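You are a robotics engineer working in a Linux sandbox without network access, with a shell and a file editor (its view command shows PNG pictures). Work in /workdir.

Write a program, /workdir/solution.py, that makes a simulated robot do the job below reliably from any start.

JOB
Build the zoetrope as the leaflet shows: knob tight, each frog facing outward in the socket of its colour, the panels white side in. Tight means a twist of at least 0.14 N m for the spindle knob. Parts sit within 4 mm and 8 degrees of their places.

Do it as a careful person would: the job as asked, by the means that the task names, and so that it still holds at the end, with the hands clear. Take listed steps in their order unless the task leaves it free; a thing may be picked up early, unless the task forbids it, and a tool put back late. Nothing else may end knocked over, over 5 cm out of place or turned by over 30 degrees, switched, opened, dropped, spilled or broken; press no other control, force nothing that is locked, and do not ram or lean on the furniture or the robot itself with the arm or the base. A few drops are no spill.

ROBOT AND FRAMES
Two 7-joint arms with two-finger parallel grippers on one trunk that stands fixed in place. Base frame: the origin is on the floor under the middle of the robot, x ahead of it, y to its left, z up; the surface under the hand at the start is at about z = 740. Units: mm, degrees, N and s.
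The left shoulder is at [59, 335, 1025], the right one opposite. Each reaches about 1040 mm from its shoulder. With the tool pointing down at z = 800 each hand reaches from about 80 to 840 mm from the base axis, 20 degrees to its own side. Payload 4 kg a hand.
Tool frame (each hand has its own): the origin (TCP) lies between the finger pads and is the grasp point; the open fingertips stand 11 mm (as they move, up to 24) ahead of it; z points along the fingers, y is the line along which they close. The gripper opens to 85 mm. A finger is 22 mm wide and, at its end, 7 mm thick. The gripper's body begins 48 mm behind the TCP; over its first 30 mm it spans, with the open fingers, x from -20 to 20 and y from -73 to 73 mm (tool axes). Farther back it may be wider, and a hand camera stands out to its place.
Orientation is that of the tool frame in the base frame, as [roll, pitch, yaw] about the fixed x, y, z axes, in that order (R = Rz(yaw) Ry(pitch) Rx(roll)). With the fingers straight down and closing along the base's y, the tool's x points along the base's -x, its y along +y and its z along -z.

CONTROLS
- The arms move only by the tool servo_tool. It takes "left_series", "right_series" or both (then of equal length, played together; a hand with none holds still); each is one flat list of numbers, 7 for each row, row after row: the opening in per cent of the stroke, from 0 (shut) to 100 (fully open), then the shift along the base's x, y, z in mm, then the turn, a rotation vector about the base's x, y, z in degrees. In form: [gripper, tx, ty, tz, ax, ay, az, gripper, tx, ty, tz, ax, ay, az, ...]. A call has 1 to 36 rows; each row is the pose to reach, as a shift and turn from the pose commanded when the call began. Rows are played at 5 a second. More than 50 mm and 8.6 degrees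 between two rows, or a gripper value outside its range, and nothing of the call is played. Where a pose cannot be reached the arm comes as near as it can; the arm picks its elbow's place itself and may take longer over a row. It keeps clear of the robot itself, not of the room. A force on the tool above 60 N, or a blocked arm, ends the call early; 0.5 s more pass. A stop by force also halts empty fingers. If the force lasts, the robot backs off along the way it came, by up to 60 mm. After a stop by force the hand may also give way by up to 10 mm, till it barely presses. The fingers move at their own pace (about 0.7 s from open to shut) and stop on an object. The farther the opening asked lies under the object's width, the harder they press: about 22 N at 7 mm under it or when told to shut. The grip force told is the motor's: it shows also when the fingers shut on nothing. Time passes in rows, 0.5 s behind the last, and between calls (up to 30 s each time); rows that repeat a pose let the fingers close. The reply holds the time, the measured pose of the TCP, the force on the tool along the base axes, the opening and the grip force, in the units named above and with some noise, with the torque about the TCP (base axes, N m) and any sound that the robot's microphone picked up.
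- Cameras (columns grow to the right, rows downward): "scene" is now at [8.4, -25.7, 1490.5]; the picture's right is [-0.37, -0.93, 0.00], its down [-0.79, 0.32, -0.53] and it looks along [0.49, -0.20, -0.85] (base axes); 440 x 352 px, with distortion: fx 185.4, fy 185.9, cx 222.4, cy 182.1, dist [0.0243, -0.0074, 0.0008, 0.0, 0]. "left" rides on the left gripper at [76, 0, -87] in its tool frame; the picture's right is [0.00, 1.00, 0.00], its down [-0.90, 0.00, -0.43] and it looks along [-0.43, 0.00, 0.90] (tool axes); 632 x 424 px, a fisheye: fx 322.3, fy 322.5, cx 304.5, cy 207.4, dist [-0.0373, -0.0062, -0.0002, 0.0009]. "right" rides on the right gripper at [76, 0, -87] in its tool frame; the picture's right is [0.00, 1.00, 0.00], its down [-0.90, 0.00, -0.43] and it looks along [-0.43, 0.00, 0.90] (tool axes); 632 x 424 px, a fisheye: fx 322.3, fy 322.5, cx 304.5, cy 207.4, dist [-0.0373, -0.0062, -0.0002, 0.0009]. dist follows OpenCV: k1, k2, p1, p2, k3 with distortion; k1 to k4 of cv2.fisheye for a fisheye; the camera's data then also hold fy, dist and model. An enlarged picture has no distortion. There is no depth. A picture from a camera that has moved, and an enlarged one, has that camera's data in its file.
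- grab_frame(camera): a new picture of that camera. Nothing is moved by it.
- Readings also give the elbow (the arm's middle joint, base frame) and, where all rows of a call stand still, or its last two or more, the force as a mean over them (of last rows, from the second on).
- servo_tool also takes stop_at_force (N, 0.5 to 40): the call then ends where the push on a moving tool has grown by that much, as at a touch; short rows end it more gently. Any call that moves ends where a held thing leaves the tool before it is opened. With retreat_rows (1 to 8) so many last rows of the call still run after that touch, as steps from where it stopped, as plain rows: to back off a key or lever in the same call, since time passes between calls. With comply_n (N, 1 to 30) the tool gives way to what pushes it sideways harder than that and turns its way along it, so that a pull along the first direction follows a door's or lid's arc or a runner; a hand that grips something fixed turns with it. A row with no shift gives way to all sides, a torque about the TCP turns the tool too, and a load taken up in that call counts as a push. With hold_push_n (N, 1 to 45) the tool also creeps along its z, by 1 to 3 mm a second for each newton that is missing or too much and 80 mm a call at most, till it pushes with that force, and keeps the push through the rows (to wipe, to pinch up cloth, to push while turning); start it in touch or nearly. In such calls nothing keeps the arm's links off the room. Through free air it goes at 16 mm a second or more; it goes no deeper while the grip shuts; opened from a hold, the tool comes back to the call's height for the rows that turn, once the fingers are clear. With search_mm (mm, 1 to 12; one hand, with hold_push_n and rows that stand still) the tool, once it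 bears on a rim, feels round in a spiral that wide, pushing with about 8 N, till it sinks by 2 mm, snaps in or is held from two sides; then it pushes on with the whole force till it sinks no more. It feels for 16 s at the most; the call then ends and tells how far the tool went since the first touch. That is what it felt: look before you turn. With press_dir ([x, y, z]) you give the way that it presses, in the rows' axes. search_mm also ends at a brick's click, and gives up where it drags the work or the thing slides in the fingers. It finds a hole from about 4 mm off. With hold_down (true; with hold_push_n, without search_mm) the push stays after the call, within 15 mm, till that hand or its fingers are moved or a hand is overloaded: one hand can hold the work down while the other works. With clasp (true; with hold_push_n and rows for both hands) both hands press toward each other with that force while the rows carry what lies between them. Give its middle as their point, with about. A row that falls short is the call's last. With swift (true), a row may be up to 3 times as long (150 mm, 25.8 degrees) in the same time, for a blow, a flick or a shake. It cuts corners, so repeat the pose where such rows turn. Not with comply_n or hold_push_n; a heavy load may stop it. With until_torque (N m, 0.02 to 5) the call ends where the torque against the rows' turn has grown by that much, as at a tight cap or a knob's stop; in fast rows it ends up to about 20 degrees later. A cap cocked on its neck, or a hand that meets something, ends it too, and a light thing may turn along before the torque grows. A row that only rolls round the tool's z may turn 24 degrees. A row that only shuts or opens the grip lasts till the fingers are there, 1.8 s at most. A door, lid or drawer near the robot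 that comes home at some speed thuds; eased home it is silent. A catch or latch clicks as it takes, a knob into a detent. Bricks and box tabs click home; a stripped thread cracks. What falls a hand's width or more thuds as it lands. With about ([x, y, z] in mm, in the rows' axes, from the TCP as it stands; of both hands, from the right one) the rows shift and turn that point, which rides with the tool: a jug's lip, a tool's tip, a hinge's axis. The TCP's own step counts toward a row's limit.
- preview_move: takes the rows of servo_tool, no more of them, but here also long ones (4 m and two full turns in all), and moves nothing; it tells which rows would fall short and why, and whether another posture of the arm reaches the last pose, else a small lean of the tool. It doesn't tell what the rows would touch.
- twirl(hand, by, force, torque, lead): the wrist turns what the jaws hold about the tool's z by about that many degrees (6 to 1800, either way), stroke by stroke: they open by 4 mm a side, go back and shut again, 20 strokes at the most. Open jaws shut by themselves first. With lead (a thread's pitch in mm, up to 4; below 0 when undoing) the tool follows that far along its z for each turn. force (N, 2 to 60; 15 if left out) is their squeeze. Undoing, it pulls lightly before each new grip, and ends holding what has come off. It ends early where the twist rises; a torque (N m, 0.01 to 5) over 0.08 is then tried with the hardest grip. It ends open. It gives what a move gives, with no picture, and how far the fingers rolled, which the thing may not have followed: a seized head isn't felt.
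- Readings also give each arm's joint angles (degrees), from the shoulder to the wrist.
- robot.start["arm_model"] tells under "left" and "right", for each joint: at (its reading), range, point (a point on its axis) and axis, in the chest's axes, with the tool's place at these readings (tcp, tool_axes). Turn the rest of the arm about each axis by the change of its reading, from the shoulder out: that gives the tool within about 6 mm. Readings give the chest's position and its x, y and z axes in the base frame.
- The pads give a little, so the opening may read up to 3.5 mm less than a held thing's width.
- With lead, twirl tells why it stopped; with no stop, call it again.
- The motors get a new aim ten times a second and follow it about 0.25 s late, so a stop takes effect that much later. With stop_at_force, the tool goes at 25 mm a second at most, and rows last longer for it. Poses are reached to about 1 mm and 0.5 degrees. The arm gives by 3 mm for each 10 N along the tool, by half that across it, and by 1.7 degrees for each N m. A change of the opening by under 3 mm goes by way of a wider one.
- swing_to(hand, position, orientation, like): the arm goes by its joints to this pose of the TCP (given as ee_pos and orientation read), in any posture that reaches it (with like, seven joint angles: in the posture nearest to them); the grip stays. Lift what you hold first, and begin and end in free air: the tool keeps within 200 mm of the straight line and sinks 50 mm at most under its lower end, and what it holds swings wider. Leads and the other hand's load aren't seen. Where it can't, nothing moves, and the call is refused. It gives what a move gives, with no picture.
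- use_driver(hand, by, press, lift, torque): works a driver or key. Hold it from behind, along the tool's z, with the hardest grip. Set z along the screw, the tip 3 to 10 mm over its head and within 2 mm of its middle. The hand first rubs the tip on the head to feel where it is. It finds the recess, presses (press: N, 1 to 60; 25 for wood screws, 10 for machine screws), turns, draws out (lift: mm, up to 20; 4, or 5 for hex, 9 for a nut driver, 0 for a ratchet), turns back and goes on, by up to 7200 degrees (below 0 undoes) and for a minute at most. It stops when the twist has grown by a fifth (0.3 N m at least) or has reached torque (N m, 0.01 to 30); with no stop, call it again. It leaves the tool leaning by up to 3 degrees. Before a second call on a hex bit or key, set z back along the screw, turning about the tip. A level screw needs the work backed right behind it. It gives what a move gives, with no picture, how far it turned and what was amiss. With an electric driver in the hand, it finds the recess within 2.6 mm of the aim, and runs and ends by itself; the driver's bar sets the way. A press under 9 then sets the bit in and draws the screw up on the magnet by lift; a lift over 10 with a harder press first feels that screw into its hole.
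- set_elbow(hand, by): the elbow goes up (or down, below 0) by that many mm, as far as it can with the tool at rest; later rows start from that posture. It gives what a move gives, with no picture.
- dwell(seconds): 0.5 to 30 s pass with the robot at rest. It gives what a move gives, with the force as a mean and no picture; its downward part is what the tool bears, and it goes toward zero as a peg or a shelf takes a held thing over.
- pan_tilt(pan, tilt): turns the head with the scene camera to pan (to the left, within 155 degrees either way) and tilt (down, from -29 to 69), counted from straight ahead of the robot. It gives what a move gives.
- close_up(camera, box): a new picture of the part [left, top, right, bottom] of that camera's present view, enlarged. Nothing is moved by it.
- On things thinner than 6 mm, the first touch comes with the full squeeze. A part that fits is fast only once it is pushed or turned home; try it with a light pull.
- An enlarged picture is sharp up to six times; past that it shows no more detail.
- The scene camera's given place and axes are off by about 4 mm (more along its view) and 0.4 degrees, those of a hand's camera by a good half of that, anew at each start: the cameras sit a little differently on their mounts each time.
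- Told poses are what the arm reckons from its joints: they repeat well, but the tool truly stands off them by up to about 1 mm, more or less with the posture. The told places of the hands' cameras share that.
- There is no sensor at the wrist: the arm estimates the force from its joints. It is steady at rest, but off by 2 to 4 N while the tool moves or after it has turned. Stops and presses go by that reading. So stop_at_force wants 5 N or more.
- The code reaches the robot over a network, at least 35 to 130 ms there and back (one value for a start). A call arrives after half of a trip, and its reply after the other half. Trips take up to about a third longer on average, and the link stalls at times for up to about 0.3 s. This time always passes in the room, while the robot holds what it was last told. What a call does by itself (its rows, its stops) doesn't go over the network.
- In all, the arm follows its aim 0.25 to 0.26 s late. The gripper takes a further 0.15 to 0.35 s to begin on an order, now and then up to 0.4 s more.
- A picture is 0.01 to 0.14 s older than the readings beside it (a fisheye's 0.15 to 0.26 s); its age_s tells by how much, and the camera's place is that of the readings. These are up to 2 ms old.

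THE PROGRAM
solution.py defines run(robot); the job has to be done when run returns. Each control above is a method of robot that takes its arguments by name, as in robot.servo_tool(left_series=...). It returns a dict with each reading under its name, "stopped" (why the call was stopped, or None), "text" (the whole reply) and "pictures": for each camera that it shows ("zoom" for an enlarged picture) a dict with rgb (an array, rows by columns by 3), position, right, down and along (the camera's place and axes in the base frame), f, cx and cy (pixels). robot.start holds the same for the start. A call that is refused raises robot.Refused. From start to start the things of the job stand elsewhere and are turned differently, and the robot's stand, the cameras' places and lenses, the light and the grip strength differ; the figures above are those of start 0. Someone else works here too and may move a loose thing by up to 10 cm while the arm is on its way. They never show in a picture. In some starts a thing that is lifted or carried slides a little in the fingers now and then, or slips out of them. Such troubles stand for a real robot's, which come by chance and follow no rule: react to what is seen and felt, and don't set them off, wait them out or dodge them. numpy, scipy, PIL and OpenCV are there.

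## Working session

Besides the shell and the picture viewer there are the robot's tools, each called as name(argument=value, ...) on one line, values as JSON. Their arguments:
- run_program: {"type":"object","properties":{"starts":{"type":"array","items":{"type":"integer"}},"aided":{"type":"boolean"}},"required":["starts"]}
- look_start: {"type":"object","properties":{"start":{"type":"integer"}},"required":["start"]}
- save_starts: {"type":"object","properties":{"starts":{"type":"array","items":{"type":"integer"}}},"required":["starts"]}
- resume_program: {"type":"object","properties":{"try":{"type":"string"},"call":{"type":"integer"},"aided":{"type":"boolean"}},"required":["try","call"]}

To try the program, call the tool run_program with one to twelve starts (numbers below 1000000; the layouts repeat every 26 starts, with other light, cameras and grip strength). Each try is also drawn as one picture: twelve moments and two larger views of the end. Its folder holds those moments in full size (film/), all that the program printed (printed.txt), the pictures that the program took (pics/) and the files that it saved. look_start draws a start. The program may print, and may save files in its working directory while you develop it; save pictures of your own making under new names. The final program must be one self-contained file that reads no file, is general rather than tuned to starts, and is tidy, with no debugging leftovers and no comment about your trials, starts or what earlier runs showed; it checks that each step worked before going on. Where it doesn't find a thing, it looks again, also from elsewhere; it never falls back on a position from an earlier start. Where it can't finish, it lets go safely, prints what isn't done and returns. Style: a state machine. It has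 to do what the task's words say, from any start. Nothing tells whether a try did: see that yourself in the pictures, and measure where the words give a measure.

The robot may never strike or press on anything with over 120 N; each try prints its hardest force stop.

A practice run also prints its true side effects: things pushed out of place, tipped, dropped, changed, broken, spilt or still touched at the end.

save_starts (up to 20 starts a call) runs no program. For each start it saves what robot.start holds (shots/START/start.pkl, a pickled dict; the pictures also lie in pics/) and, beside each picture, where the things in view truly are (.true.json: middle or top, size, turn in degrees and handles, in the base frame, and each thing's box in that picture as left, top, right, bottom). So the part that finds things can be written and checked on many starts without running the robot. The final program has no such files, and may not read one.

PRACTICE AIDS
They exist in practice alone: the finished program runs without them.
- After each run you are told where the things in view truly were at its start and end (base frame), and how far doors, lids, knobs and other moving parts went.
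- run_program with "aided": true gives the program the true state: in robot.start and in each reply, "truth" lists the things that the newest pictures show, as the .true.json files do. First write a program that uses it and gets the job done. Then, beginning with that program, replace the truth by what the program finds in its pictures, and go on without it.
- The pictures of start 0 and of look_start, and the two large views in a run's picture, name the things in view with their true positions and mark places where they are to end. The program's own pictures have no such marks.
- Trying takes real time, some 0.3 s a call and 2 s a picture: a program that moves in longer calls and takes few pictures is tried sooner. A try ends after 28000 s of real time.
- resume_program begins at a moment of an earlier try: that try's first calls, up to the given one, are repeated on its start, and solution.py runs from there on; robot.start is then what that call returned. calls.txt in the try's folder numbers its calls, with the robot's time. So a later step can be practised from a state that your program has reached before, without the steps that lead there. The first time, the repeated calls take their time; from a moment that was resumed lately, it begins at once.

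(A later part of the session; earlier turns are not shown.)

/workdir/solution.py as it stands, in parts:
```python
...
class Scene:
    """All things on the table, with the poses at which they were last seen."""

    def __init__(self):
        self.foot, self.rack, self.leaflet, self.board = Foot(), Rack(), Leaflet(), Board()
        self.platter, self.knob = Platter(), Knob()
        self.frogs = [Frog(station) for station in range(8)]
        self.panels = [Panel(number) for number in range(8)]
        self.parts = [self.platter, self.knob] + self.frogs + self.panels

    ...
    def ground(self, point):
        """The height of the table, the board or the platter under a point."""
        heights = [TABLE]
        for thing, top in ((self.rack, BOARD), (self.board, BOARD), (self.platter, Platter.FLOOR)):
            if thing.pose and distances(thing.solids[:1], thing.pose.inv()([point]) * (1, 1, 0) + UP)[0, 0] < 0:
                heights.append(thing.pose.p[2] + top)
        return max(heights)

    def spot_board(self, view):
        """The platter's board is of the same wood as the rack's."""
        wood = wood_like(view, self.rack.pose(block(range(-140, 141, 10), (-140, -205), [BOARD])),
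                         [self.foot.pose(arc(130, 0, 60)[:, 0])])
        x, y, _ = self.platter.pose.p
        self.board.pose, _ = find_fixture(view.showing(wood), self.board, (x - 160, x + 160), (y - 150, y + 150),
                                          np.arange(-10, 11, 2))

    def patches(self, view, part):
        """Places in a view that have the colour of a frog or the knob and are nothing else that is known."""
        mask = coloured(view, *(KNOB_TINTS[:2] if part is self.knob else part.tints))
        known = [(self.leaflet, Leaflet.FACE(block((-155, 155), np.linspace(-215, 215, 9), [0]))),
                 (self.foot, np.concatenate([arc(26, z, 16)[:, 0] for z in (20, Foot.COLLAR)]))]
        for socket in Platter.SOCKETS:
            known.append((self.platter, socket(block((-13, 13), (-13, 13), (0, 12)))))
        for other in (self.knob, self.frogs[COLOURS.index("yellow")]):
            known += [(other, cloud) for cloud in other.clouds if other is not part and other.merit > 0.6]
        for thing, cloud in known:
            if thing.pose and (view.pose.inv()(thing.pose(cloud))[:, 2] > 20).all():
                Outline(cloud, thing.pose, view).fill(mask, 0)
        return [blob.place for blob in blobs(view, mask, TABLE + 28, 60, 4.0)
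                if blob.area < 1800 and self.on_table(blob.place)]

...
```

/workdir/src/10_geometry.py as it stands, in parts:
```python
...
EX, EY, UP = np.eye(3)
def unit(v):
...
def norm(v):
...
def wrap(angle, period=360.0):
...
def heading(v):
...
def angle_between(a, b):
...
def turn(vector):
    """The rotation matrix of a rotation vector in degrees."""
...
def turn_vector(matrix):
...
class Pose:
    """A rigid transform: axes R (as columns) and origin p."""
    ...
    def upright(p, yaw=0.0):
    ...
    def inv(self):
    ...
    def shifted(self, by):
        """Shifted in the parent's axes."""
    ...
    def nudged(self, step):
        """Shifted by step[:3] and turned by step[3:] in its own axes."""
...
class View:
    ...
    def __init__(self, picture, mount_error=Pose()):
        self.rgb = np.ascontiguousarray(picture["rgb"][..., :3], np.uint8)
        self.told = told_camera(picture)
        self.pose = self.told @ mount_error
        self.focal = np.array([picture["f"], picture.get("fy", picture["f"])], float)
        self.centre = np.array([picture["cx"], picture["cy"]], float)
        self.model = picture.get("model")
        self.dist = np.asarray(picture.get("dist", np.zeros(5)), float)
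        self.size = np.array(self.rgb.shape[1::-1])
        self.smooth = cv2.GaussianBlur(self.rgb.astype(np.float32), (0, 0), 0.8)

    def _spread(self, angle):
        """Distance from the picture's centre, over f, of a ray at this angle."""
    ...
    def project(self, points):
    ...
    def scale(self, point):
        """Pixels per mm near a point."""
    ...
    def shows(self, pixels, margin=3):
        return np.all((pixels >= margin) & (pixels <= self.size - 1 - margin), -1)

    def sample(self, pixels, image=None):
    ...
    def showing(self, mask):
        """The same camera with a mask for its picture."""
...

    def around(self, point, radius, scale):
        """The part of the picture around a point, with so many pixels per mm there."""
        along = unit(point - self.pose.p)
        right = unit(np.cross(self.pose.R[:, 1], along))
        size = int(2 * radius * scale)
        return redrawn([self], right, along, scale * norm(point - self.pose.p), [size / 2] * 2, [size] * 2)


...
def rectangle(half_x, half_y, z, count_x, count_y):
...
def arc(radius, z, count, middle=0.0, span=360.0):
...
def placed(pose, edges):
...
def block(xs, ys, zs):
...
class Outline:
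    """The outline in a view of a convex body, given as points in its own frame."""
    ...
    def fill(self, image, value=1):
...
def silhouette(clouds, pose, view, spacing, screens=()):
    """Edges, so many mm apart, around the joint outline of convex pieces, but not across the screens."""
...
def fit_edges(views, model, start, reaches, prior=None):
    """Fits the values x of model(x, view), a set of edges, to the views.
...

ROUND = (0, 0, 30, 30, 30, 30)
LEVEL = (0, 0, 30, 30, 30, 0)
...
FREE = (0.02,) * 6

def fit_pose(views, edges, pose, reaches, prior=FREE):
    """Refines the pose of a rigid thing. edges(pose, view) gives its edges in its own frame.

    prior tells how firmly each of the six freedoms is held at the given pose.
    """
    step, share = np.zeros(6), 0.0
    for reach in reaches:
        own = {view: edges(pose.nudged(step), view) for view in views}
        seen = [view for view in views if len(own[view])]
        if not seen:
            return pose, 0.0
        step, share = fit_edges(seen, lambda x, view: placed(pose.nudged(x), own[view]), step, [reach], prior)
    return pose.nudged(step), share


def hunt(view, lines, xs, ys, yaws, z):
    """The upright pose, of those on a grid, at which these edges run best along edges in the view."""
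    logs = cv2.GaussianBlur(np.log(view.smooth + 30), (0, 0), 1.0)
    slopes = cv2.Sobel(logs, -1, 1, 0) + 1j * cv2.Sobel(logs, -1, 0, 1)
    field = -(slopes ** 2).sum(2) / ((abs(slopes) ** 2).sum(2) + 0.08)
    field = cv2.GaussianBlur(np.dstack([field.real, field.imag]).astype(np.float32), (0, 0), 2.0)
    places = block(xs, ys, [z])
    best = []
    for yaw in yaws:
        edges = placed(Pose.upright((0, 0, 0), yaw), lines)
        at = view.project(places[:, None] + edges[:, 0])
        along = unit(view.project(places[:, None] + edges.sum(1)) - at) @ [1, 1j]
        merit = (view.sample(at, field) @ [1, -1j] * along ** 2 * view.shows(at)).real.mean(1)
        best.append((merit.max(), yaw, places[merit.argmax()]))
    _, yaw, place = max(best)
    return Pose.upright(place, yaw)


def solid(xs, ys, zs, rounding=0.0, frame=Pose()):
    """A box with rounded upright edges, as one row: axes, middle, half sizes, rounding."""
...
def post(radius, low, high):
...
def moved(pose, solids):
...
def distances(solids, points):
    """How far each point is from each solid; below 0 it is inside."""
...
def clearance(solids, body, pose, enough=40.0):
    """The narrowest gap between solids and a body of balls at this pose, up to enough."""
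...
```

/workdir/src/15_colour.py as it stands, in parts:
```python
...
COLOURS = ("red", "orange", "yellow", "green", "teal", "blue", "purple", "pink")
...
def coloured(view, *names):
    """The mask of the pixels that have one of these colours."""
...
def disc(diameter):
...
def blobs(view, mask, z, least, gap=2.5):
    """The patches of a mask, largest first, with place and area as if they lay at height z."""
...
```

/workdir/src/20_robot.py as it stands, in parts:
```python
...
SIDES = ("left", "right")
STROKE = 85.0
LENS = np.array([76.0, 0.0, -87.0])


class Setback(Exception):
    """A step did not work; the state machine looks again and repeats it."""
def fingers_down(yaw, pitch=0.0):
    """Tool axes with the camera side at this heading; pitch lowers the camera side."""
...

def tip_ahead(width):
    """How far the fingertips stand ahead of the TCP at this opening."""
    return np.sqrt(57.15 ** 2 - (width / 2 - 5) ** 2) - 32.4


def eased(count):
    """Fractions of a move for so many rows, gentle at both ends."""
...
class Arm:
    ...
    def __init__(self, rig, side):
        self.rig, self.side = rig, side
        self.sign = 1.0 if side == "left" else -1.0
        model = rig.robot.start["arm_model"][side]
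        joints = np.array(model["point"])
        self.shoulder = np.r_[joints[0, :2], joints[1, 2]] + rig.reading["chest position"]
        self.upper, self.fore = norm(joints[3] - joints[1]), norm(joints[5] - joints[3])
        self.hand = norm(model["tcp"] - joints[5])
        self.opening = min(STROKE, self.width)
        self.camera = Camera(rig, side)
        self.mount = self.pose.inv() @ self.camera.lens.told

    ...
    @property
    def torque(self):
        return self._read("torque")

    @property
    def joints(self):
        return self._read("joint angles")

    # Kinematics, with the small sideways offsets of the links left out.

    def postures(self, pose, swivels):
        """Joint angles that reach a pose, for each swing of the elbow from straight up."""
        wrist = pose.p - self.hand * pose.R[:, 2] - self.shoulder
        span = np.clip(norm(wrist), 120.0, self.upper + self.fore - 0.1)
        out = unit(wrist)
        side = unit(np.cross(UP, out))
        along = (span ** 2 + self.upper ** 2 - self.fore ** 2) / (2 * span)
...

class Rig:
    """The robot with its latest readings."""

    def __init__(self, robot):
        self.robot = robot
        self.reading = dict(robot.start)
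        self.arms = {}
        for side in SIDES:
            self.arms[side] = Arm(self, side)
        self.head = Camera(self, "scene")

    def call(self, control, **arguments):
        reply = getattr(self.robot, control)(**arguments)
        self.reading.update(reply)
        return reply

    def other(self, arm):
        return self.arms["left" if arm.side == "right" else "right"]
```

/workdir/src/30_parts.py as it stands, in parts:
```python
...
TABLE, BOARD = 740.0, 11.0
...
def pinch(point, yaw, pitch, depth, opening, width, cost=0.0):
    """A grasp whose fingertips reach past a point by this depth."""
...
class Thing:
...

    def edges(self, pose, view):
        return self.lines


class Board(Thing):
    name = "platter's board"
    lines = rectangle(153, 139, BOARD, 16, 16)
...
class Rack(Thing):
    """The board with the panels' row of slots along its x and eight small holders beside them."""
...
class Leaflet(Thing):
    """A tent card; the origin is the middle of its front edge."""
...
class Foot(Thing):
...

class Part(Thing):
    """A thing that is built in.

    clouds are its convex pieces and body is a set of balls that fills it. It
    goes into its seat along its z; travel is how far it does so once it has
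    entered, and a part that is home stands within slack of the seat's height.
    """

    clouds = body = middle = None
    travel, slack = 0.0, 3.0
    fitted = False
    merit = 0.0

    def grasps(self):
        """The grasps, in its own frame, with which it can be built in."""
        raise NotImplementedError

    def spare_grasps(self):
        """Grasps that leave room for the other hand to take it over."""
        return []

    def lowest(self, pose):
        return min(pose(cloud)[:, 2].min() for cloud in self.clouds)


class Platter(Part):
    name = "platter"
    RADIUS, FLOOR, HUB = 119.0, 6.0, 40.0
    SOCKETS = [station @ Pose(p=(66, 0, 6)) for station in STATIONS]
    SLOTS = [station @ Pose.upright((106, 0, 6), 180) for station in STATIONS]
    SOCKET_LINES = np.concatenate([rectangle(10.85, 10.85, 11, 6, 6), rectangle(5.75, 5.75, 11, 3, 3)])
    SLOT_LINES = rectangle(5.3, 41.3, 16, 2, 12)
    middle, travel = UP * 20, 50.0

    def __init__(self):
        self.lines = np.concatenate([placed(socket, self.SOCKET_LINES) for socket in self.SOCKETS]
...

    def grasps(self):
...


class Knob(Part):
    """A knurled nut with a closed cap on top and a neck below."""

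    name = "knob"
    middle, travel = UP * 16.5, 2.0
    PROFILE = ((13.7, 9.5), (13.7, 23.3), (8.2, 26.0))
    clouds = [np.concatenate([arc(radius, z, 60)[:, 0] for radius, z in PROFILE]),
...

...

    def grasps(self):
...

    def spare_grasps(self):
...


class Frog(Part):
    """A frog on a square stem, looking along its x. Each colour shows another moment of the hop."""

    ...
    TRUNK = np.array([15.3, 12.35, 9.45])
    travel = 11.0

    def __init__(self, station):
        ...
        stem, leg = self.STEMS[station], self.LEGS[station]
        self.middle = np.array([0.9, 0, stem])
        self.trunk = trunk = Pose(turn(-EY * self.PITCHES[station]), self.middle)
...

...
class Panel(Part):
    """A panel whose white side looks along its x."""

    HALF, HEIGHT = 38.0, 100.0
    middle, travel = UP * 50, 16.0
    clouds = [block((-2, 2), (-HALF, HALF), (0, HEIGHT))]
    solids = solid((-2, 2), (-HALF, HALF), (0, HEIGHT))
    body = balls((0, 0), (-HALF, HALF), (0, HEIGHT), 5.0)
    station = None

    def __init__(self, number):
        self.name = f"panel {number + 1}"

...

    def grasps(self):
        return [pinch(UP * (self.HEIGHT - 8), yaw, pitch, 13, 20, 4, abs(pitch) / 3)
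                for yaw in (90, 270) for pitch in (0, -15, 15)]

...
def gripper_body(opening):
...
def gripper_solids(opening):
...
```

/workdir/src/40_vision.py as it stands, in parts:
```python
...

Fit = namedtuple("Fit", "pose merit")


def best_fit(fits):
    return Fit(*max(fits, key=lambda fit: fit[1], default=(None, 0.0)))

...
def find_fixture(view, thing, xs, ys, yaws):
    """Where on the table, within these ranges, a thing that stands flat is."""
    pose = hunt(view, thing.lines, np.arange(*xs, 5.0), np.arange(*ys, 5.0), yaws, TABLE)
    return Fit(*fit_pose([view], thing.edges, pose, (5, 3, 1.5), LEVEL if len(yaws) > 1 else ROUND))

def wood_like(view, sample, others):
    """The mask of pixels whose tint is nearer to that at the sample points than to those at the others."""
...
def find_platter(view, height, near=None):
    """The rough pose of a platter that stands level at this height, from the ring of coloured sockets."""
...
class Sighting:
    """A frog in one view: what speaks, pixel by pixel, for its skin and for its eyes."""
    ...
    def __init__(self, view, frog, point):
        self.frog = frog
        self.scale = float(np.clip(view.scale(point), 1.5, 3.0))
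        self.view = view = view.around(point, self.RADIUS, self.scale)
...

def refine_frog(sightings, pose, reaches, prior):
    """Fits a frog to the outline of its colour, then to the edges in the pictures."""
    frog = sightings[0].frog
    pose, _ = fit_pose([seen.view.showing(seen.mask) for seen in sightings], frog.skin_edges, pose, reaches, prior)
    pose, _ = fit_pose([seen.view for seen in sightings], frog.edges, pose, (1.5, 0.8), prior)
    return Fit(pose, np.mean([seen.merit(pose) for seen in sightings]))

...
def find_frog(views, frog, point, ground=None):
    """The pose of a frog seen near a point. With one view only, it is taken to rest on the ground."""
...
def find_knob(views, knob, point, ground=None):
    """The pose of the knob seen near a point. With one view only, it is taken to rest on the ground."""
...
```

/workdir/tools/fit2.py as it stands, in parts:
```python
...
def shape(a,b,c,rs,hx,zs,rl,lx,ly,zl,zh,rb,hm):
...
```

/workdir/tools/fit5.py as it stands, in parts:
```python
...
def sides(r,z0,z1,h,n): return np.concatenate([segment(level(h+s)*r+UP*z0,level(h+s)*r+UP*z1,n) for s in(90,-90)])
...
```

```bash
cd /workdir && python3 - <<'E'
p='/workdir/src/20_robot.py';s=open(p).read()
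a=s.index("    # Kinematics, with");b=s.index("class Rig")
s=s[:a]+'''    # Kinematics, with the elbow straight up and the links' small sideways offsets left out.

    def posture(self, pose):
        """The joint angles for a pose, and how much farther the arm could stretch."""
        wrist = pose.p - self.hand * pose.R[:, 2] - self.shoulder
        upper, fore = self.upper, self.fore
        bend = np.arccos(np.clip((wrist @ wrist - upper ** 2 - fore ** 2) / (2 * upper * fore), -1, 1))
        lean = angle_between(UP, wrist) - heading([upper + fore * np.cos(bend), fore * np.sin(bend)])
        hand = (turn(UP * heading(wrist)) @ turn(EY * (lean + np.degrees(bend)))).T @ pose.R
        joints = [-self.sign * heading(wrist), lean, 0.0, np.degrees(bend), self.sign * heading(hand[:, 2]),
                  angle_between(UP, hand[:, 2]), -self.sign * heading(hand[2])]
        return np.array(joints), upper + fore - norm(wrist)

    def room(self, *poses, winding=True):
        """How far, in about degrees, the arm stays from its limits at these poses; below 0 they are out of reach."""
        rooms = []
        for pose in poses:
            q, stretch = self.posture(pose)
            rooms += [120 - abs(q[1]), 142 - q[3], (150 - abs(q[4])) / 2, 113 - q[5], q[5] - 12, (stretch - 4) / 2]
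            if winding:
                rooms.append((168 - abs(q[6])) / 2)
        return min(rooms)

    def leg(self, start, end, pace=PACE, wrist=None):
        """The rows of a straight move. Given the last joint's angle, it turns the way that keeps it in range."""
        lean = angle_between(start.R[:, 2], end.R[:, 2]) * unit(np.cross(start.R[:, 2], end.R[:, 2]))
        roll = turn_vector((turn(lean) @ start.R).T @ end.R)[2]

        def at(t):
            return Pose(turn(lean * t) @ start.R @ turn(UP * roll * t), start.p + t * (end.p - start.p))

        if wrist is not None:
            for t in np.linspace(0, 1, 9):
                wrist += wrap(self.posture(at(t))[0][6] - wrist)
            if abs(wrist) > 180:
                roll -= 360 * np.sign(wrist) * self.sign
        count = int(np.ceil(max(norm(end.p - start.p) / pace, np.hypot(norm(lean), roll) / 6.2, 1)))
        return [at(t) for t in eased(count)]

    # Moves.

    def _series(self, rows, origin):
        series, last = [], np.zeros(3)
        for pose in rows:
            short = turn_vector(pose.R @ origin.R.T)
            last = min(short, short - 360 * unit(short), key=lambda vector: norm(vector - last))
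            series += [100 * self.opening / STROKE, *(pose.p - origin.p), *last]
        return {f"{self.side}_series": [float(value) for value in series]}

    def can_follow(self, rows):
        """Asks the robot whether it can go through these rows from where it is."""
        some = [rows[int(k)] for k in np.linspace(0, len(rows) - 1, min(len(rows), 30))]
        try:
            reply = self.rig.robot.preview_move(**self._series(some, self.pose))
        except self.rig.robot.Refused:
            return False
        return "fall short" not in reply["text"]

    def play(self, rows, origin=None, **options):
        """One servo call through these rows; origin is the pose taken as commanded now."""
        return self.rig.call("servo_tool", **self._series(rows, origin or self.pose), **options)

    def follow(self, rows, again=True):
        """Goes through free air and comes to rest at the last row."""
        origin, waiting = self.pose, rows + rows[-1:]
        while waiting:
            batch = list(itertools.takewhile(lambda pose: origin.gap(pose)[1] < 165, waiting[:36]))
            stopped = self.play(batch, origin)["stopped"]
            if stopped:
                raise Setback(f"the {self.side} arm {stopped}")
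            origin, waiting = batch[-1], waiting[len(batch):]
        distance, angle = self.pose.gap(origin)
        if distance > 2.5 or angle > 1.5:
            if not again:
                raise Setback(f"the {self.side} arm fell short by {distance:.0f} mm and {angle:.0f} degrees")
            self.follow(self.leg(self.pose, origin), again=False)

    def move(self, target, pace=PACE):
        self.follow(self.leg(self.pose, target, pace))

    def feel(self, target, force, step=2.0):
        """Goes straight toward a pose until it touches something; tells whether it did."""
        return bool(self.play(self.leg(self.pose, target, step)[:36], stop_at_force=force)["stopped"])

    def grip(self, opening):
        self.opening = min(opening, STROKE)
        self.play([self.pose] * 4)

    def swing(self, target):
        """Goes by the joints to a pose, and into the posture that the kinematics above describe."""
        self.rig.call("swing_to", hand=self.side, position=target.p.tolist(), like=self.posture(target)[0].tolist(),
                      orientation=Rotation.from_matrix(target.R).as_euler("xyz", degrees=True).tolist())

    @property
    def twisted(self):
        """Whether the shoulder or the wrist has slipped into its mirrored posture."""
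        return abs(self.joints[2]) > 95 or self.joints[5] < 0

    @property
    def parked(self):
        return self.pose.gap(self.park)[0] < 10


'''+s[b:]
s=s.replace('''STROKE = 85.0
''','''STROKE = 85.0
PACE = 36.0
''')
s=s.replace('''        self.opening = min(STROKE, self.width)
''','''        self.park = Pose(fingers_down(45 * self.sign), (270, 550 * self.sign, 1110))
        self.opening = min(STROKE, self.width)
''')
s=s.replace('''def tip_ahead''','''def backed(tool, distance):
    """A tool pose drawn back along the fingers."""
    return tool.shifted(-distance * tool.R[:, 2])


def tip_ahead''')
open(p,'w').write(s)

p='/workdir/src/10_geometry.py';s=open(p).read()
s=s.replace('''        self.smooth = cv2.GaussianBlur(self.rgb.astype(np.float32), (0, 0), 0.8)
''','''        self.smooth = cv2.GaussianBlur(self.rgb.astype(np.float32), (0, 0), 0.8)
        self.blind = None
''')
s=s.replace('''        return np.all((pixels >= margin) & (pixels <= self.size - 1 - margin), -1)
''','''        inside = np.all((pixels >= margin) & (pixels <= self.size - 1 - margin), -1)
        return inside if self.blind is None else inside & (self.sample(pixels, self.blind) == 0)
''')
s=s.replace('''    def around(self''','''    def without(self, clouds):
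        """The same view, blind where these convex bodies, given in the base frame, cover it."""
        twin = copy.copy(self)
        twin.blind = np.zeros(self.rgb.shape[:2], np.uint8)
        for cloud in clouds:
            ahead = cloud[(cloud - self.pose.p) @ self.pose.R[:, 2] > 10]
            if len(ahead) > 2:
                Outline(ahead, Pose(), self).fill(twin.blind)
        twin.blind = cv2.dilate(twin.blind, np.ones((5, 5), np.uint8))
        return twin

    def around(self''')
a=s.index("def fit_pose");b=s.index("def hunt")
s=s[:a]+'''def fit_pose(views, edges, pose, reaches, prior=FREE, frame=None):
    """Refines the pose of a rigid thing. edges(pose, view) gives its edges in its own frame.

    prior tells how firmly it is held along and about the axes of frame, else of its own.
    """
    frame = frame or pose
    inside = frame.inv() @ pose
    step, share = np.zeros(6), 0.0
    for reach in reaches:
        own = {view: placed(inside, edges(frame.nudged(step) @ inside, view)) for view in views}
        seen = [view for view in views if len(own[view])]
        if not seen:
            return Fit(pose, 0.0)
        step, share = fit_edges(seen, lambda x, view: placed(frame.nudged(x), own[view]), step, [reach], prior)
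    return Fit(frame.nudged(step) @ inside, share)


'''+s[b:]
s=s.replace('''ROUND = (0, 0, 30''','''Fit = namedtuple("Fit", "pose merit")

ROUND = (0, 0, 30''')
open(p,'w').write(s)

p='/workdir/src/40_vision.py';s=open(p).read()
s=s.replace('''Fit = namedtuple("Fit", "pose merit")


''','')
s=s.replace("return Fit(*max(fits, key=lambda fit: fit[1], default=(None, 0.0)))","return max(fits, key=lambda fit: fit.merit, default=Fit(None, 0.0))")
s=s.replace("return Fit(*fit_pose([view], thing.edges, pose, (5, 3, 1.5), LEVEL if len(yaws) > 1 else ROUND))","return fit_pose([view], thing.edges, pose, (5, 3, 1.5), LEVEL if len(yaws) > 1 else ROUND)")
s=s.replace('''def refine_frog(sightings, pose, reaches, prior):''','''def refine_frog(sightings, pose, reaches, prior, frame=None):''')
s=s.replace('''    pose, _ = fit_pose([seen.view.showing(seen.mask) for seen in sightings], frog.skin_edges, pose, reaches, prior)
    pose, _ = fit_pose([seen.view for seen in sightings], frog.edges, pose, (1.5, 0.8), prior)
''','''    masks = [seen.view.showing(seen.mask) for seen in sightings]
    pose, _ = fit_pose(masks, frog.skin_edges, pose, reaches, prior, frame)
    pose, _ = fit_pose([seen.view for seen in sightings], frog.edges, pose, (1.5, 0.8), prior, frame)
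''')
s=s.replace("np.clip(view.scale(point), 1.5, 3.0)","np.clip(view.scale(point), 1.5, 4.0)")
s+='''

def face_brightness(views, pose, side):
    """How bright one side of a panel is, in the view that shows it best; None if none shows it."""
    view = max(views, key=lambda view: side * unit(pose.inv()(view.pose.p) - Panel.middle)[0])
    pixels = view.project(pose(block([2 * side], range(-30, 31, 6), range(40, 91, 10))))
    pixels = pixels[view.shows(pixels)]
    if side * unit(pose.inv()(view.pose.p) - Panel.middle)[0] < 0.08 or not len(pixels):
        return None
    return float(np.median(view.sample(pixels).min(1)) / np.percentile(view.smooth.min(2), 80))


def white_side_first(views, pose):
    """The pose of a panel, turned so that its x looks out of the side that is white."""
    front, back = (face_brightness(views, pose, side) for side in (1, -1))
    if (0.6 if front is None else front) >= (0.6 if back is None else back):
        return pose
    return pose @ Pose.upright((0, 0, 0), 180)


def refit(views, part, pose, axes, prior):
    """Measures a part that is near a pose; prior tells how firmly it is held along and about these axes."""
    frame = Pose(axes, pose(part.handle))
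    if isinstance(part, Frog):
        sightings = [Sighting(view, part, pose(part.middle)) for view in views]
        if min(seen.area for seen in sightings) < 60:
            return Fit(pose, 0.0)
        return refine_frog(sightings, pose, (5, 3, 2), prior, frame)
    shifts = [np.zeros(3)] + [2.5 * sign * axes[:, k] for k in range(3) for sign in (1, -1) if prior[k] < 1]
    return best_fit(fit_pose(views, part.edges, pose.shifted(shift), (3, 1.5, 0.8), prior, frame) for shift in shifts)
'''
open(p,'w').write(s)

p='/workdir/src/30_parts.py';s=open(p).read()
a=s.index('class Part(Thing)');b=s.index('    def grasps(self):')
s=s[:a]+'''class Part(Thing):
    """A thing that is built in.

    clouds are its convex pieces and body is a set of balls that fills it. All
    of it lies within size of its middle, and it is held at its handle. It goes
    into its seat along its z, by travel from where it enters. A fit with at
    least the merit sure counts as having found it.
    """

    clouds = body = middle = handle = None
    size, travel, sure = 0.0, 0.0, 0.0
    merit, setbacks = 0.0, 0
    fitted = False

    @property
    def place(self):
        return self.pose(self.middle)

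'''+s[b:]
s=s.replace("    middle, travel = UP * 20, 50.0\n","    middle = handle = UP * 20\n    size, travel, sure = 120.0, 50.0, 0.4\n")
s=s.replace("    middle, travel = UP * 16.5, 2.0\n","    middle = handle = UP * 16.5\n    size, travel, sure = 25.0, 9.0, 0.4\n")
s=s.replace("    travel = 11.0\n","    size, travel, sure = 50.0, 11.0, 0.7\n")
s=s.replace("self.middle = np.array([0.9, 0, stem])","self.middle = self.handle = np.array([0.9, 0, stem])")
s=s.replace("    middle, travel = UP * 50, 16.0\n","    middle, handle = UP * 50, UP * 92\n    size, travel, sure = 65.0, 16.0, 0.5\n")
s=s.replace("pinch(UP * (self.HEIGHT - 8), yaw","pinch(self.handle, yaw")
s=s.replace('''    def edges(self, pose, view):
        return silhouette(self.clouds, pose, view, 4.0)
''','''    def edges(self, pose, view):
        edges = silhouette(self.clouds, pose, view, 3.0)
        if unit(pose.inv()(view.pose.p) - self.middle)[0] > 0.1:
            edges = np.r_[edges, self.WHITE]
        return edges[edges[:, 0, 2] > self.sunk]
''')
s=s.replace('''    station = None

    def __init__(self, number)''','''    WHITE = placed(Pose(turn(90 * EY), UP * 50), rectangle(48, 36, 2, 12, 12))
    station = None
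    sunk = 16.0

    def __init__(self, number)''')
s=s.replace('''"""A panel whose white side looks along its x."""''','''"""A panel whose white side looks along its x. A slot hides it up to the height sunk."""''')
open(p,'w').write(s)
E
cat > src/45_scene.py <<'E'
# --------------------------------------------------------------------------
# What is known of the table
# --------------------------------------------------------------------------

class Scene:
    """All things on the table, with the poses at which they were last seen."""

    def __init__(self):
        self.foot, self.rack, self.leaflet, self.board = Foot(), Rack(), Leaflet(), Board()
        self.platter, self.knob = Platter(), Knob()
        self.frogs = [Frog(station) for station in range(8)]
        self.panels = [Panel(number) for number in range(8)]
        self.stages = [[self.platter], [self.knob], self.frogs, self.panels]
        self.parts = sum(self.stages, [])
        self.things = [self.foot, self.rack, self.leaflet, self.board] + self.parts

    def solids(self, *left_out):
        return np.concatenate([solid((100, 1500), (-1500, 1500), (TABLE - 100, TABLE))] + [
            moved(thing.pose, thing.solids) for thing in self.things if thing.pose and thing not in left_out])

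    def ground(self, point):
        """The height of the table, the board or the platter under a point."""
        heights = [TABLE]
        for thing, top in ((self.rack, BOARD), (self.board, BOARD), (self.platter, Platter.FLOOR)):
            if thing.pose and distances(thing.solids[:1], thing.pose.inv()([point]) * (1, 1, 0) + UP)[0, 0] < 0:
                heights.append(thing.pose.p[2] + top)
        return max(heights)

    def on_table(self, point):
        x, y, _ = self.rack.pose.inv()(point)
        return -240 < x < 450 and -1150 < y < 230

    def small_loose_parts(self):
        return [part for part in self.frogs + [self.knob] if not part.fitted]

    # Seats.

    def stations(self, part):
        """The places on the platter at which a part may go."""
        if isinstance(part, Panel):
            return sorted(set(range(8)) - {panel.station for panel in self.panels if panel.fitted})
        return [part.station]

    def seat(self, part, station):
        """The pose of a part when it is home. The round parts keep their turn."""
        if part is self.platter:
            return Pose.upright(self.foot.pose(UP * Foot.COLLAR), part.pose.yaw)
        if part is self.knob:
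            return Pose.upright(self.platter.pose(UP * (Platter.HUB + 1)), part.pose.yaw)
        return self.platter.pose @ (Platter.SLOTS if isinstance(part, Panel) else Platter.SOCKETS)[station]

    def is_home(self, part, station):
        seat = self.seat(part, station)
        return norm(part.place - seat(part.middle)) < 3.3 and part.pose.gap(seat)[1] < 7

    def place_platter(self, pose):
        """Takes note of the platter's pose on the spindle, and so of the foot's and of all that is built in."""
        self.platter.pose = pose
        self.foot.pose = Pose(p=pose.p - UP * Foot.COLLAR)
        for part in self.parts[1:]:
            if part.fitted:
                part.pose = self.seat(part, part.station)

    # Seeing.

    def spot_fixtures(self, top, front):
        """Finds the leaflet, the foot and the rack in the head camera's views."""
        for view, thing, xs, ys, yaws in ((front, self.leaflet, (480, 900), (-450, 200), np.arange(-20, 21, 2.5)),
                                          (top, self.foot, (230, 750), (-450, 200), [0]),
                                          (top, self.rack, (300, 700), (40, 480), np.arange(-10, 11, 2))):
            pose, merit = find_fixture(view, thing, xs, ys, yaws)
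            if merit < 0.25:
                raise Setback(f"the {thing.name} was not found")
            thing.pose = pose
        self.fill_rack()

    def fill_rack(self):
        for panel, slot in zip(self.panels, Rack.SLOTS):
            panel.pose = self.rack.pose @ slot

    def spot_board(self, view):
        """The platter's board is of the same wood as the rack's."""
        wood = wood_like(view, self.rack.pose(block(range(-140, 141, 10), (-140, -205), [BOARD])),
                         [self.foot.pose(arc(130, 0, 60)[:, 0])])
        view = copy.copy(view)
        view.blind = 1 - cv2.dilate(cv2.morphologyEx(wood.astype(np.uint8), cv2.MORPH_OPEN, disc(15)), disc(15))
        x, y, _ = self.platter.pose.p
        self.board.pose, _ = find_fixture(view, self.board, (x - 160, x + 160), (y - 150, y + 150), range(-10, 11, 2))

    def patches(self, view, part):
        """Places in a view that have the colour of a frog or the knob and are nothing else that is known."""
        known = [(self.leaflet, Leaflet.FACE(block(np.linspace(-155, 155, 5), np.linspace(-215, 215, 9), [0]))),
                 (self.foot, np.concatenate([arc(26, z, 16)[:, 0] for z in (20, Foot.COLLAR)]))]
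        if self.platter.fitted:
            known.pop()
        known += [(self.platter, socket(block((-12, 12), (-12, 12), (0, 12))))
                  for socket, colour in zip(Platter.SOCKETS, COLOURS) if colour in part.tints]
        for other in (self.knob, self.frogs[COLOURS.index("yellow")]):
            if other is not part and other.merit > other.sure and "brass" in part.tints:
                known += [(other, cloud) for cloud in other.clouds]
        blind = view.without([thing.pose(cloud) for thing, cloud in known if thing.pose]).blind
        return [blob.place for blob in blobs(view, coloured(view, *part.tints) * (1 - blind), TABLE + 28, 60, 4.0)
                if blob.area < 2500 and self.on_table(blob.place)]

    def spot(self, view, part):
        """Looks for a part anywhere in a view."""
        if part is self.platter:
            rough = best_fit(find_platter(view, TABLE + height) for height in (0, BOARD, Foot.COLLAR))
            return rough if rough.merit > 0.35 else Fit(None, 0.0)
        if isinstance(part, Panel):
            return Fit(None, 0.0)
        finder = find_knob if part is self.knob else find_frog
        return best_fit(finder([view], part, place, self.ground(place)) for place in self.patches(view, part)[:4])

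    def refresh(self, view, *left_out):
        """Takes note of the loose frogs and the knob that a view shows clearly."""
        for part in self.small_loose_parts():
            if part not in left_out:
                pose, merit = self.spot(view, part)
                if merit > part.sure and view.shows(view.project(pose(part.body[:, :3]))).all():
                    part.pose, part.merit = pose, merit

    def measure(self, views, part):
        """The pose of a part from two views of the place where it was spotted."""
        if isinstance(part, Frog):
            return find_frog(views, part, part.pose(part.middle * 0.8))
        if part is self.knob:
            return find_knob(views, part, part.place)
        if part is self.platter:
            return fit_pose(views, part.edges, part.pose, (4, 2, 1, 0.7))
        return refit(views, part, white_side_first(views, part.pose), part.pose.R, (0, 0, 0.3, 0.5, 0.2, 0))

    def measure_platter(self, views, screens):
        """Finds how the platter now stands on the spindle; screens are convex bodies in front of it."""
        platter = self.platter
        screens = screens + [part.pose(cloud) for part in self.parts[1:] if part.fitted for cloud in part.clouds]
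        views = [view.without(screens) for view in views]

        def from_start(pose):
            return fit_pose(views, platter.edges, Pose.upright(pose.p, pose.yaw), (3, 1.5, 0.8), (0, 0, 1, 30, 30, 0))

        fit = from_start(platter.pose)
        rough = find_platter(views[0], platter.pose.p[2], platter.pose.p)
        if rough.merit > 0.2 and (fit.merit < 0.6 or rough.pose.gap(fit.pose)[1] > 20):
            other = from_start(rough.pose)
            fit = other if other.merit > fit.merit - 0.1 else fit
        if fit.merit < platter.sure:
            raise Setback("the platter was not seen on the spindle")
        self.place_platter(fit.pose)
E
cat > src/50_plan.py <<'E'
# --------------------------------------------------------------------------
# Planning: which arm, which grasp, which way
# --------------------------------------------------------------------------

CRUISE = 850.0      # The hand and its load cross the table above this height.
STANDOFF = 50.0     # A grasp is looked at once more from so far back.
PLAY = 9.0          # The fingers open by so much to let go.

Plan = namedtuple("Plan", "cost arm grasp station spin direct", defaults=(None, 0.0, True))


def raised(tool, body, height):
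    """A tool pose lifted until a body of balls in its frame is above this height."""
    return tool.shifted(UP * max(0.0, height - (tool(body[:, :3])[:, 2] - body[:, 3]).min()))


def laden(opening, part, held):
    """The balls of a gripper and of the part that it holds at this pose in the tool frame."""
    return np.r_[gripper_body(round(opening)), np.c_[held(part.body[:, :3]), part.body[:, 3]]]


def tightness(gap, room):
    """The cost of a pose that leaves this gap to other things and this room to the arm's limits."""
    return np.inf if gap < 1.0 or room < 0 else max(0.0, 8 - gap) + max(0.0, 10 - room) / 3


def cheapest(plans, count):
    return sorted((plan for plan in plans if plan[0] < np.inf), key=lambda plan: plan[0])[:count]


class Planner:
    def __init__(self, rig, scene):
        self.rig, self.scene = rig, scene

    def route(self, arm, goal, part=None, held=None):
        """Rows that take an arm up, across and down to a pose, clear of everything; None if there is no way."""
        other, start = self.rig.other(arm), arm.pose
        solids = np.r_[self.scene.solids(part), moved(other.pose, gripper_solids(other.width))]
        body = laden(arm.width, part, held) if part else gripper_body(round(max(arm.width, arm.opening)))
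        for height, detour in itertools.product(CRUISE + np.array([0, 25, 50, 85, 130, 180]), (0, -130, 130)):
            first, last = raised(start, body, height), raised(goal, body, height)
            across = arm.leg(first, last, PACE / (1 + abs(detour) / 130), arm.joints[6])
            bulge = np.sin(np.pi * eased(len(across))) * detour * min(1.0, len(across) / 18)
            across = [pose.shifted(EX * by) for pose, by in zip(across, bulge)]
            checked = [first, last] + across[::2]
            if arm.room(*checked, winding=False) > -1 and all(clearance(solids, body, at, 15) > 14 for at in checked):
                up, down = arm.leg(start, first, PACE / 2), arm.leg(last, goal, PACE / 2)
                return up * (start.gap(first)[0] > 0) + across + down * (last.gap(goal)[0] > 0)
        return None

    def viewpoints(self, arm, thing, point, distance, baseline=None):
        """Pairs of tool poses, best first, that show a point from two sides."""
        solids, screens, found = self.scene.solids(), self.scene.solids(thing), []
        for yaw, (pitch, aside), farther in itertools.product(
                arm.pose.yaw + np.arange(0, 360, 30), ((0, 0), (0, 14), (-15, 0), (-30, 10)), (0, 50)):
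            axes = fingers_down(yaw, pitch)
            middle = Pose(axes, point - axes @ (LENS + (distance + farther) * turn(-EY * aside) @ UP))
            pair = [middle.shifted(side * (axes[:, 1] if baseline is None else baseline)) for side in (-42, 42)]
            room = arm.room(*pair)
            if room > 0:
                gap = min(clearance(solids, gripper_body(STROKE), pose) for pose in pair)
                sight = np.concatenate([np.linspace(point, pose(LENS), 14)[2:] for pose in pair])
                hidden = max(0.0, 22 - distances(screens, sight).min())
                cost = arm.pose.gap(middle)[1] / 40 + (aside - 2 * pitch + farther / 2) / 10 + hidden / 2
                found.append((tightness(gap - 16, room) + cost, sorted(pair, key=lambda pose: arm.pose.gap(pose)[0])))
        return [pair for _, pair in cheapest(found, 12)]

    def picks(self, part, grasps, arms, count=12, more_solids=None):
        """The best ways to take a part where it is."""
        solids = self.scene.solids(part) if more_solids is None else np.r_[self.scene.solids(part), more_solids]
        found = []
        steep = [(grasp.cost + (180 - tool.tilt) / 15, grasp, tool) for grasp in grasps
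                 for tool in [part.pose @ grasp.tool] if tool.R[2, 2] < -0.75]
        for cost, grasp, tool in cheapest(steep, 600):
            if len(found) >= count and cost > cheapest(found, count)[-1].cost - 4:
                break
            gap = clearance(solids, gripper_body(grasp.opening), tool, 8)
            if gap > 1:
                gap = min([gap, clearance(solids, gripper_body(grasp.width), tool, 8)] + [
                    clearance(solids, gripper_body(grasp.opening), backed(tool, by), 8) for by in (20, STANDOFF)])
                cost += 10 * (clearance(solids, part.body, part.pose.shifted(UP * 20), 1) < 0)
                lifted = raised(tool, laden(grasp.width, part, grasp.tool.inv()), CRUISE + 25)
                found += [Plan(cost + 2 * arm.parked + tightness(gap, arm.room(tool, backed(tool, STANDOFF), lifted)),
                               arm, grasp) for arm in arms]
                found = cheapest(found, count)
        return found

    def seatings(self, part, picks, spin=0.0):
        """The ways on from these picks into a seat, if the platter is first spun by this angle."""
        scene, found = self.scene, []
        axis = Pose(p=scene.foot.pose.p)
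        spun = axis @ Pose(turn(UP * spin)) @ axis.inv()
        built = [thing for thing in scene.parts if thing.fitted]
        solids = np.concatenate([scene.solids(part, *built)] + [moved(spun @ it.pose, it.solids) for it in built])
        for pick, station in itertools.product(picks, scene.stations(part)):
            tool = spun @ self.seat_for(pick.arm, part, station, pick.grasp.tool) @ pick.grasp.tool
            height = CRUISE + (50 if isinstance(part, Panel) else 25)
            room = pick.arm.room(tool, raised(tool, laden(pick.grasp.width, part, pick.grasp.tool.inv()), height))
            if room > 0:
                gap = clearance(solids, gripper_body(pick.grasp.width + PLAY), tool, 8)
                found.append(pick._replace(cost=pick.cost + tightness(gap, room), station=station, spin=spin))
        return cheapest(found, 99)

    def seat_for(self, arm, part, station, tool):
        """A part's seat; for a round part, turned so that the arm's last joint is far from its limits."""
        seat = self.scene.seat(part, station)
        if station is None:
            wrist = arm.posture(seat @ tool)[0][6]
            seat = seat @ Pose(turn(UP * arm.sign * (wrist - np.clip(wrist, -90, 90))))
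        return seat

    def with_spin(self, part, picks):
        """The ways into a seat, after the least spin that brings many seats into reach, if one is needed."""
        def rank(plans):
            spin = plans[0].spin
            return plans[0].cost - 2 * len({plan.station for plan in plans}) + abs(spin) / 60 + (spin > 0)

        plans = self.seatings(part, picks)
        if not picks or self.scene.stations(part) == [None] or (plans and plans[0].cost < picks[0].cost + 14):
            return plans
        options = [self.seatings(part, picks, spin) for spin in np.arange(-180, 180, 22.5) if spin]
        spun = min(filter(None, options), key=rank, default=[])
        return cheapest(plans + [plan._replace(cost=plan.cost + 8) for plan in spun], 99)

    def plans(self, part):
        """The ways, best first, to take a part and build it in, with one hand or by way of both."""
        arms = self.rig.arms.values()
        direct = self.with_spin(part, self.picks(part, part.grasps(), arms, 24))
        return direct or [pick._replace(cost=pick.cost + 30, direct=False)
                          for pick in self.picks(part, part.spare_grasps(), arms)]

    def hub_turns(self, arm, spin):
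        """Tool poses at which an arm can take the platter's hub and spin it, best first."""
        platter, found = self.scene.platter, []
        solids = self.scene.solids(platter, self.scene.knob)
        for yaw in np.arange(0, 360, 11.25):
            tool = platter.pose @ pinch(UP * Platter.HUB, yaw, 0, 10, 42, 31.8).tool
            wrist = arm.posture(tool)[0][6]
            room = min(arm.room(tool, tool.shifted(UP * 100)), (168 - abs(wrist - arm.sign * spin)) / 2)
            gap = clearance(solids, gripper_body(42), tool, 8)
            found.append((tightness(gap, room) + abs(wrist - arm.joints[6]) / 90, tool))
        return [tool for _, tool in cheapest(found, 6)]

    def meetings(self, giver, part, held):
        """Poses of a part, best first, at which the other hand can take it over, each with that hand's grasp."""
        taker, solids = self.rig.other(giver), self.scene.solids(part)
        fingers = moved(held.inv(), gripper_solids(giver.width + PLAY))
        grasps = [(grasp.cost + tightness(clearance(fingers, gripper_body(grasp.opening), grasp.tool, 8) + 1, 10), grasp)
                  for grasp in part.grasps()]
        grasps, found = cheapest(grasps, 9), []
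        for rise, slant, roll, x, y in itertools.product((45, 20, 0, 65), (0, 25, -25), range(0, 360, 20),
                                                         (400, 470), (0, 90, -90)):
            axes = turn(UP * taker.sign * (90 + slant)) @ turn(EY * (90 - rise)) @ turn(UP * roll)
            pose = Pose(axes, (x, y, 980))
            give = pose @ held.inv()
            if give.R[2, 2] < 0.1 and give.R[1, 2] * taker.sign > 0.3:
                room = giver.room(give, backed(give, 2 * STANDOFF))
                for cost, grasp in grasps * (room > 3):
                    take = pose @ grasp.tool
                    both = min(room, taker.room(take, backed(take, 2 * STANDOFF)))
                    over_drum = norm((pose.p - self.scene.foot.pose.p)[:2]) < 220
                    found.append((cost + tightness(8, both / 2 - 2) + 3 * over_drum + abs(slant) / 25
                                  + giver.pose.gap(give)[1] / 90, pose, grasp))
        return [(pose, grasp) for _, pose, grasp in cheapest(found, 30)
                if all(clearance(solids, gripper_body(STROKE), pose @ tool) > 25 for tool in (held.inv(), grasp.tool))]

    def in_the_way(self, part):
        """Whether a loose part would be under the platter, or too near it to be taken, once that is on."""
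        drum = moved(self.scene.foot.pose, post(Platter.RADIUS + 4, 0, Foot.COLLAR + 22))
        gap = clearance(drum, part.body, part.pose, 60)
        if gap > 50 or gap < 3:
            return gap < 3
        grasps = part.grasps() if part.pose.tilt < 20 else part.spare_grasps()
        return not self.picks(part, grasps, self.rig.arms.values(), 1, drum)

    def free_spots(self, arm, part, held):
        """Poses, nearest first, at which a held part can be put down as it is turned now, out of the way."""
        scene, found = self.scene, []
        solids = scene.solids(part)
        for spot in scene.rack.pose(block(range(-120, 160, 20), range(-900, -60, 20), [0])):
            pose = part.pose.shifted((spot - part.place) * (1, 1, 0))
            under = {scene.ground(at) for at in spot + arc(0.6 * part.size, 0, 8)[:, 0]}
            if len(under) == 1 and norm(spot - scene.foot.pose.p) > Platter.RADIUS + 30 + part.size \
                    and spot[1] > scene.board.pose.p[1] - 60:
                pose = pose.shifted(UP * (under.pop() - part.lowest(pose)))
                tool = pose @ held.inv()
                gap = clearance(solids, laden(arm.width + 20, part, held), tool.shifted(UP * 30))
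                low = clearance(solids[solids[:, 14] < 14], part.body, pose)
                found.append((tightness(min(gap - 21, low - 12), arm.room(tool, tool.shifted(UP * 130)))
                              + norm(spot - part.place) / 60, pose))
        return [pose for _, pose in cheapest(found, 6)]
E
python3 - <<'E'
p='/workdir/src/30_parts.py';s=open(p).read()
s=s.replace("    clouds = body = middle = handle = None\n","    clouds = body = middle = handle = station = None\n").replace("    station = None\n    sunk","    sunk")
s=s.replace('''    name = "knob"
''','''    name, tints = "knob", ("brass", "yellow")
''')
open(p,'w').write(s)
E
cd tools; cat > t2.py <<'E'
from lib import *
st=pickle.load(open('/workdir/shots/0/start.pkl','rb'))
class Rb: start=st
rig=Rig(Rb);L,R=rig.arms.values()
for T in ([600,200,950],[260,340,950],[270,550,1100]): print(L.posture(Pose(fingers_down(0),T)))
print(R.posture(R.pose),R.joints,R.posture(R.park))
print(len(gripper_body(43)))
E
python3 t2.py
```

```text
(array([ 13.53,  37.64,   0.  ,  70.64,   0.  ,  71.72, -13.53]), 132.17499754661912)
(array([ -2.86,  -7.6 ,   0.  , 133.08,   0.  ,  54.52,   2.86]), 426.6969545441224)
(array([-46.32,  -1.11,   0.  ,  97.7 ,   0.  ,  83.4 ,  46.32]), 244.83856161283296)
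(array([ 12.95,  19.15,   0.  ,  84.81,   0.02,  75.94, 166.95]), 187.64025959562957) [-25.8  32.6 -65.5  83.3  29.6  82.8 140.2] (array([-46.32,  -1.25,   0.  ,  96.02,  -0.  ,  85.23,   1.32]), 237.06037821222878)
211
```

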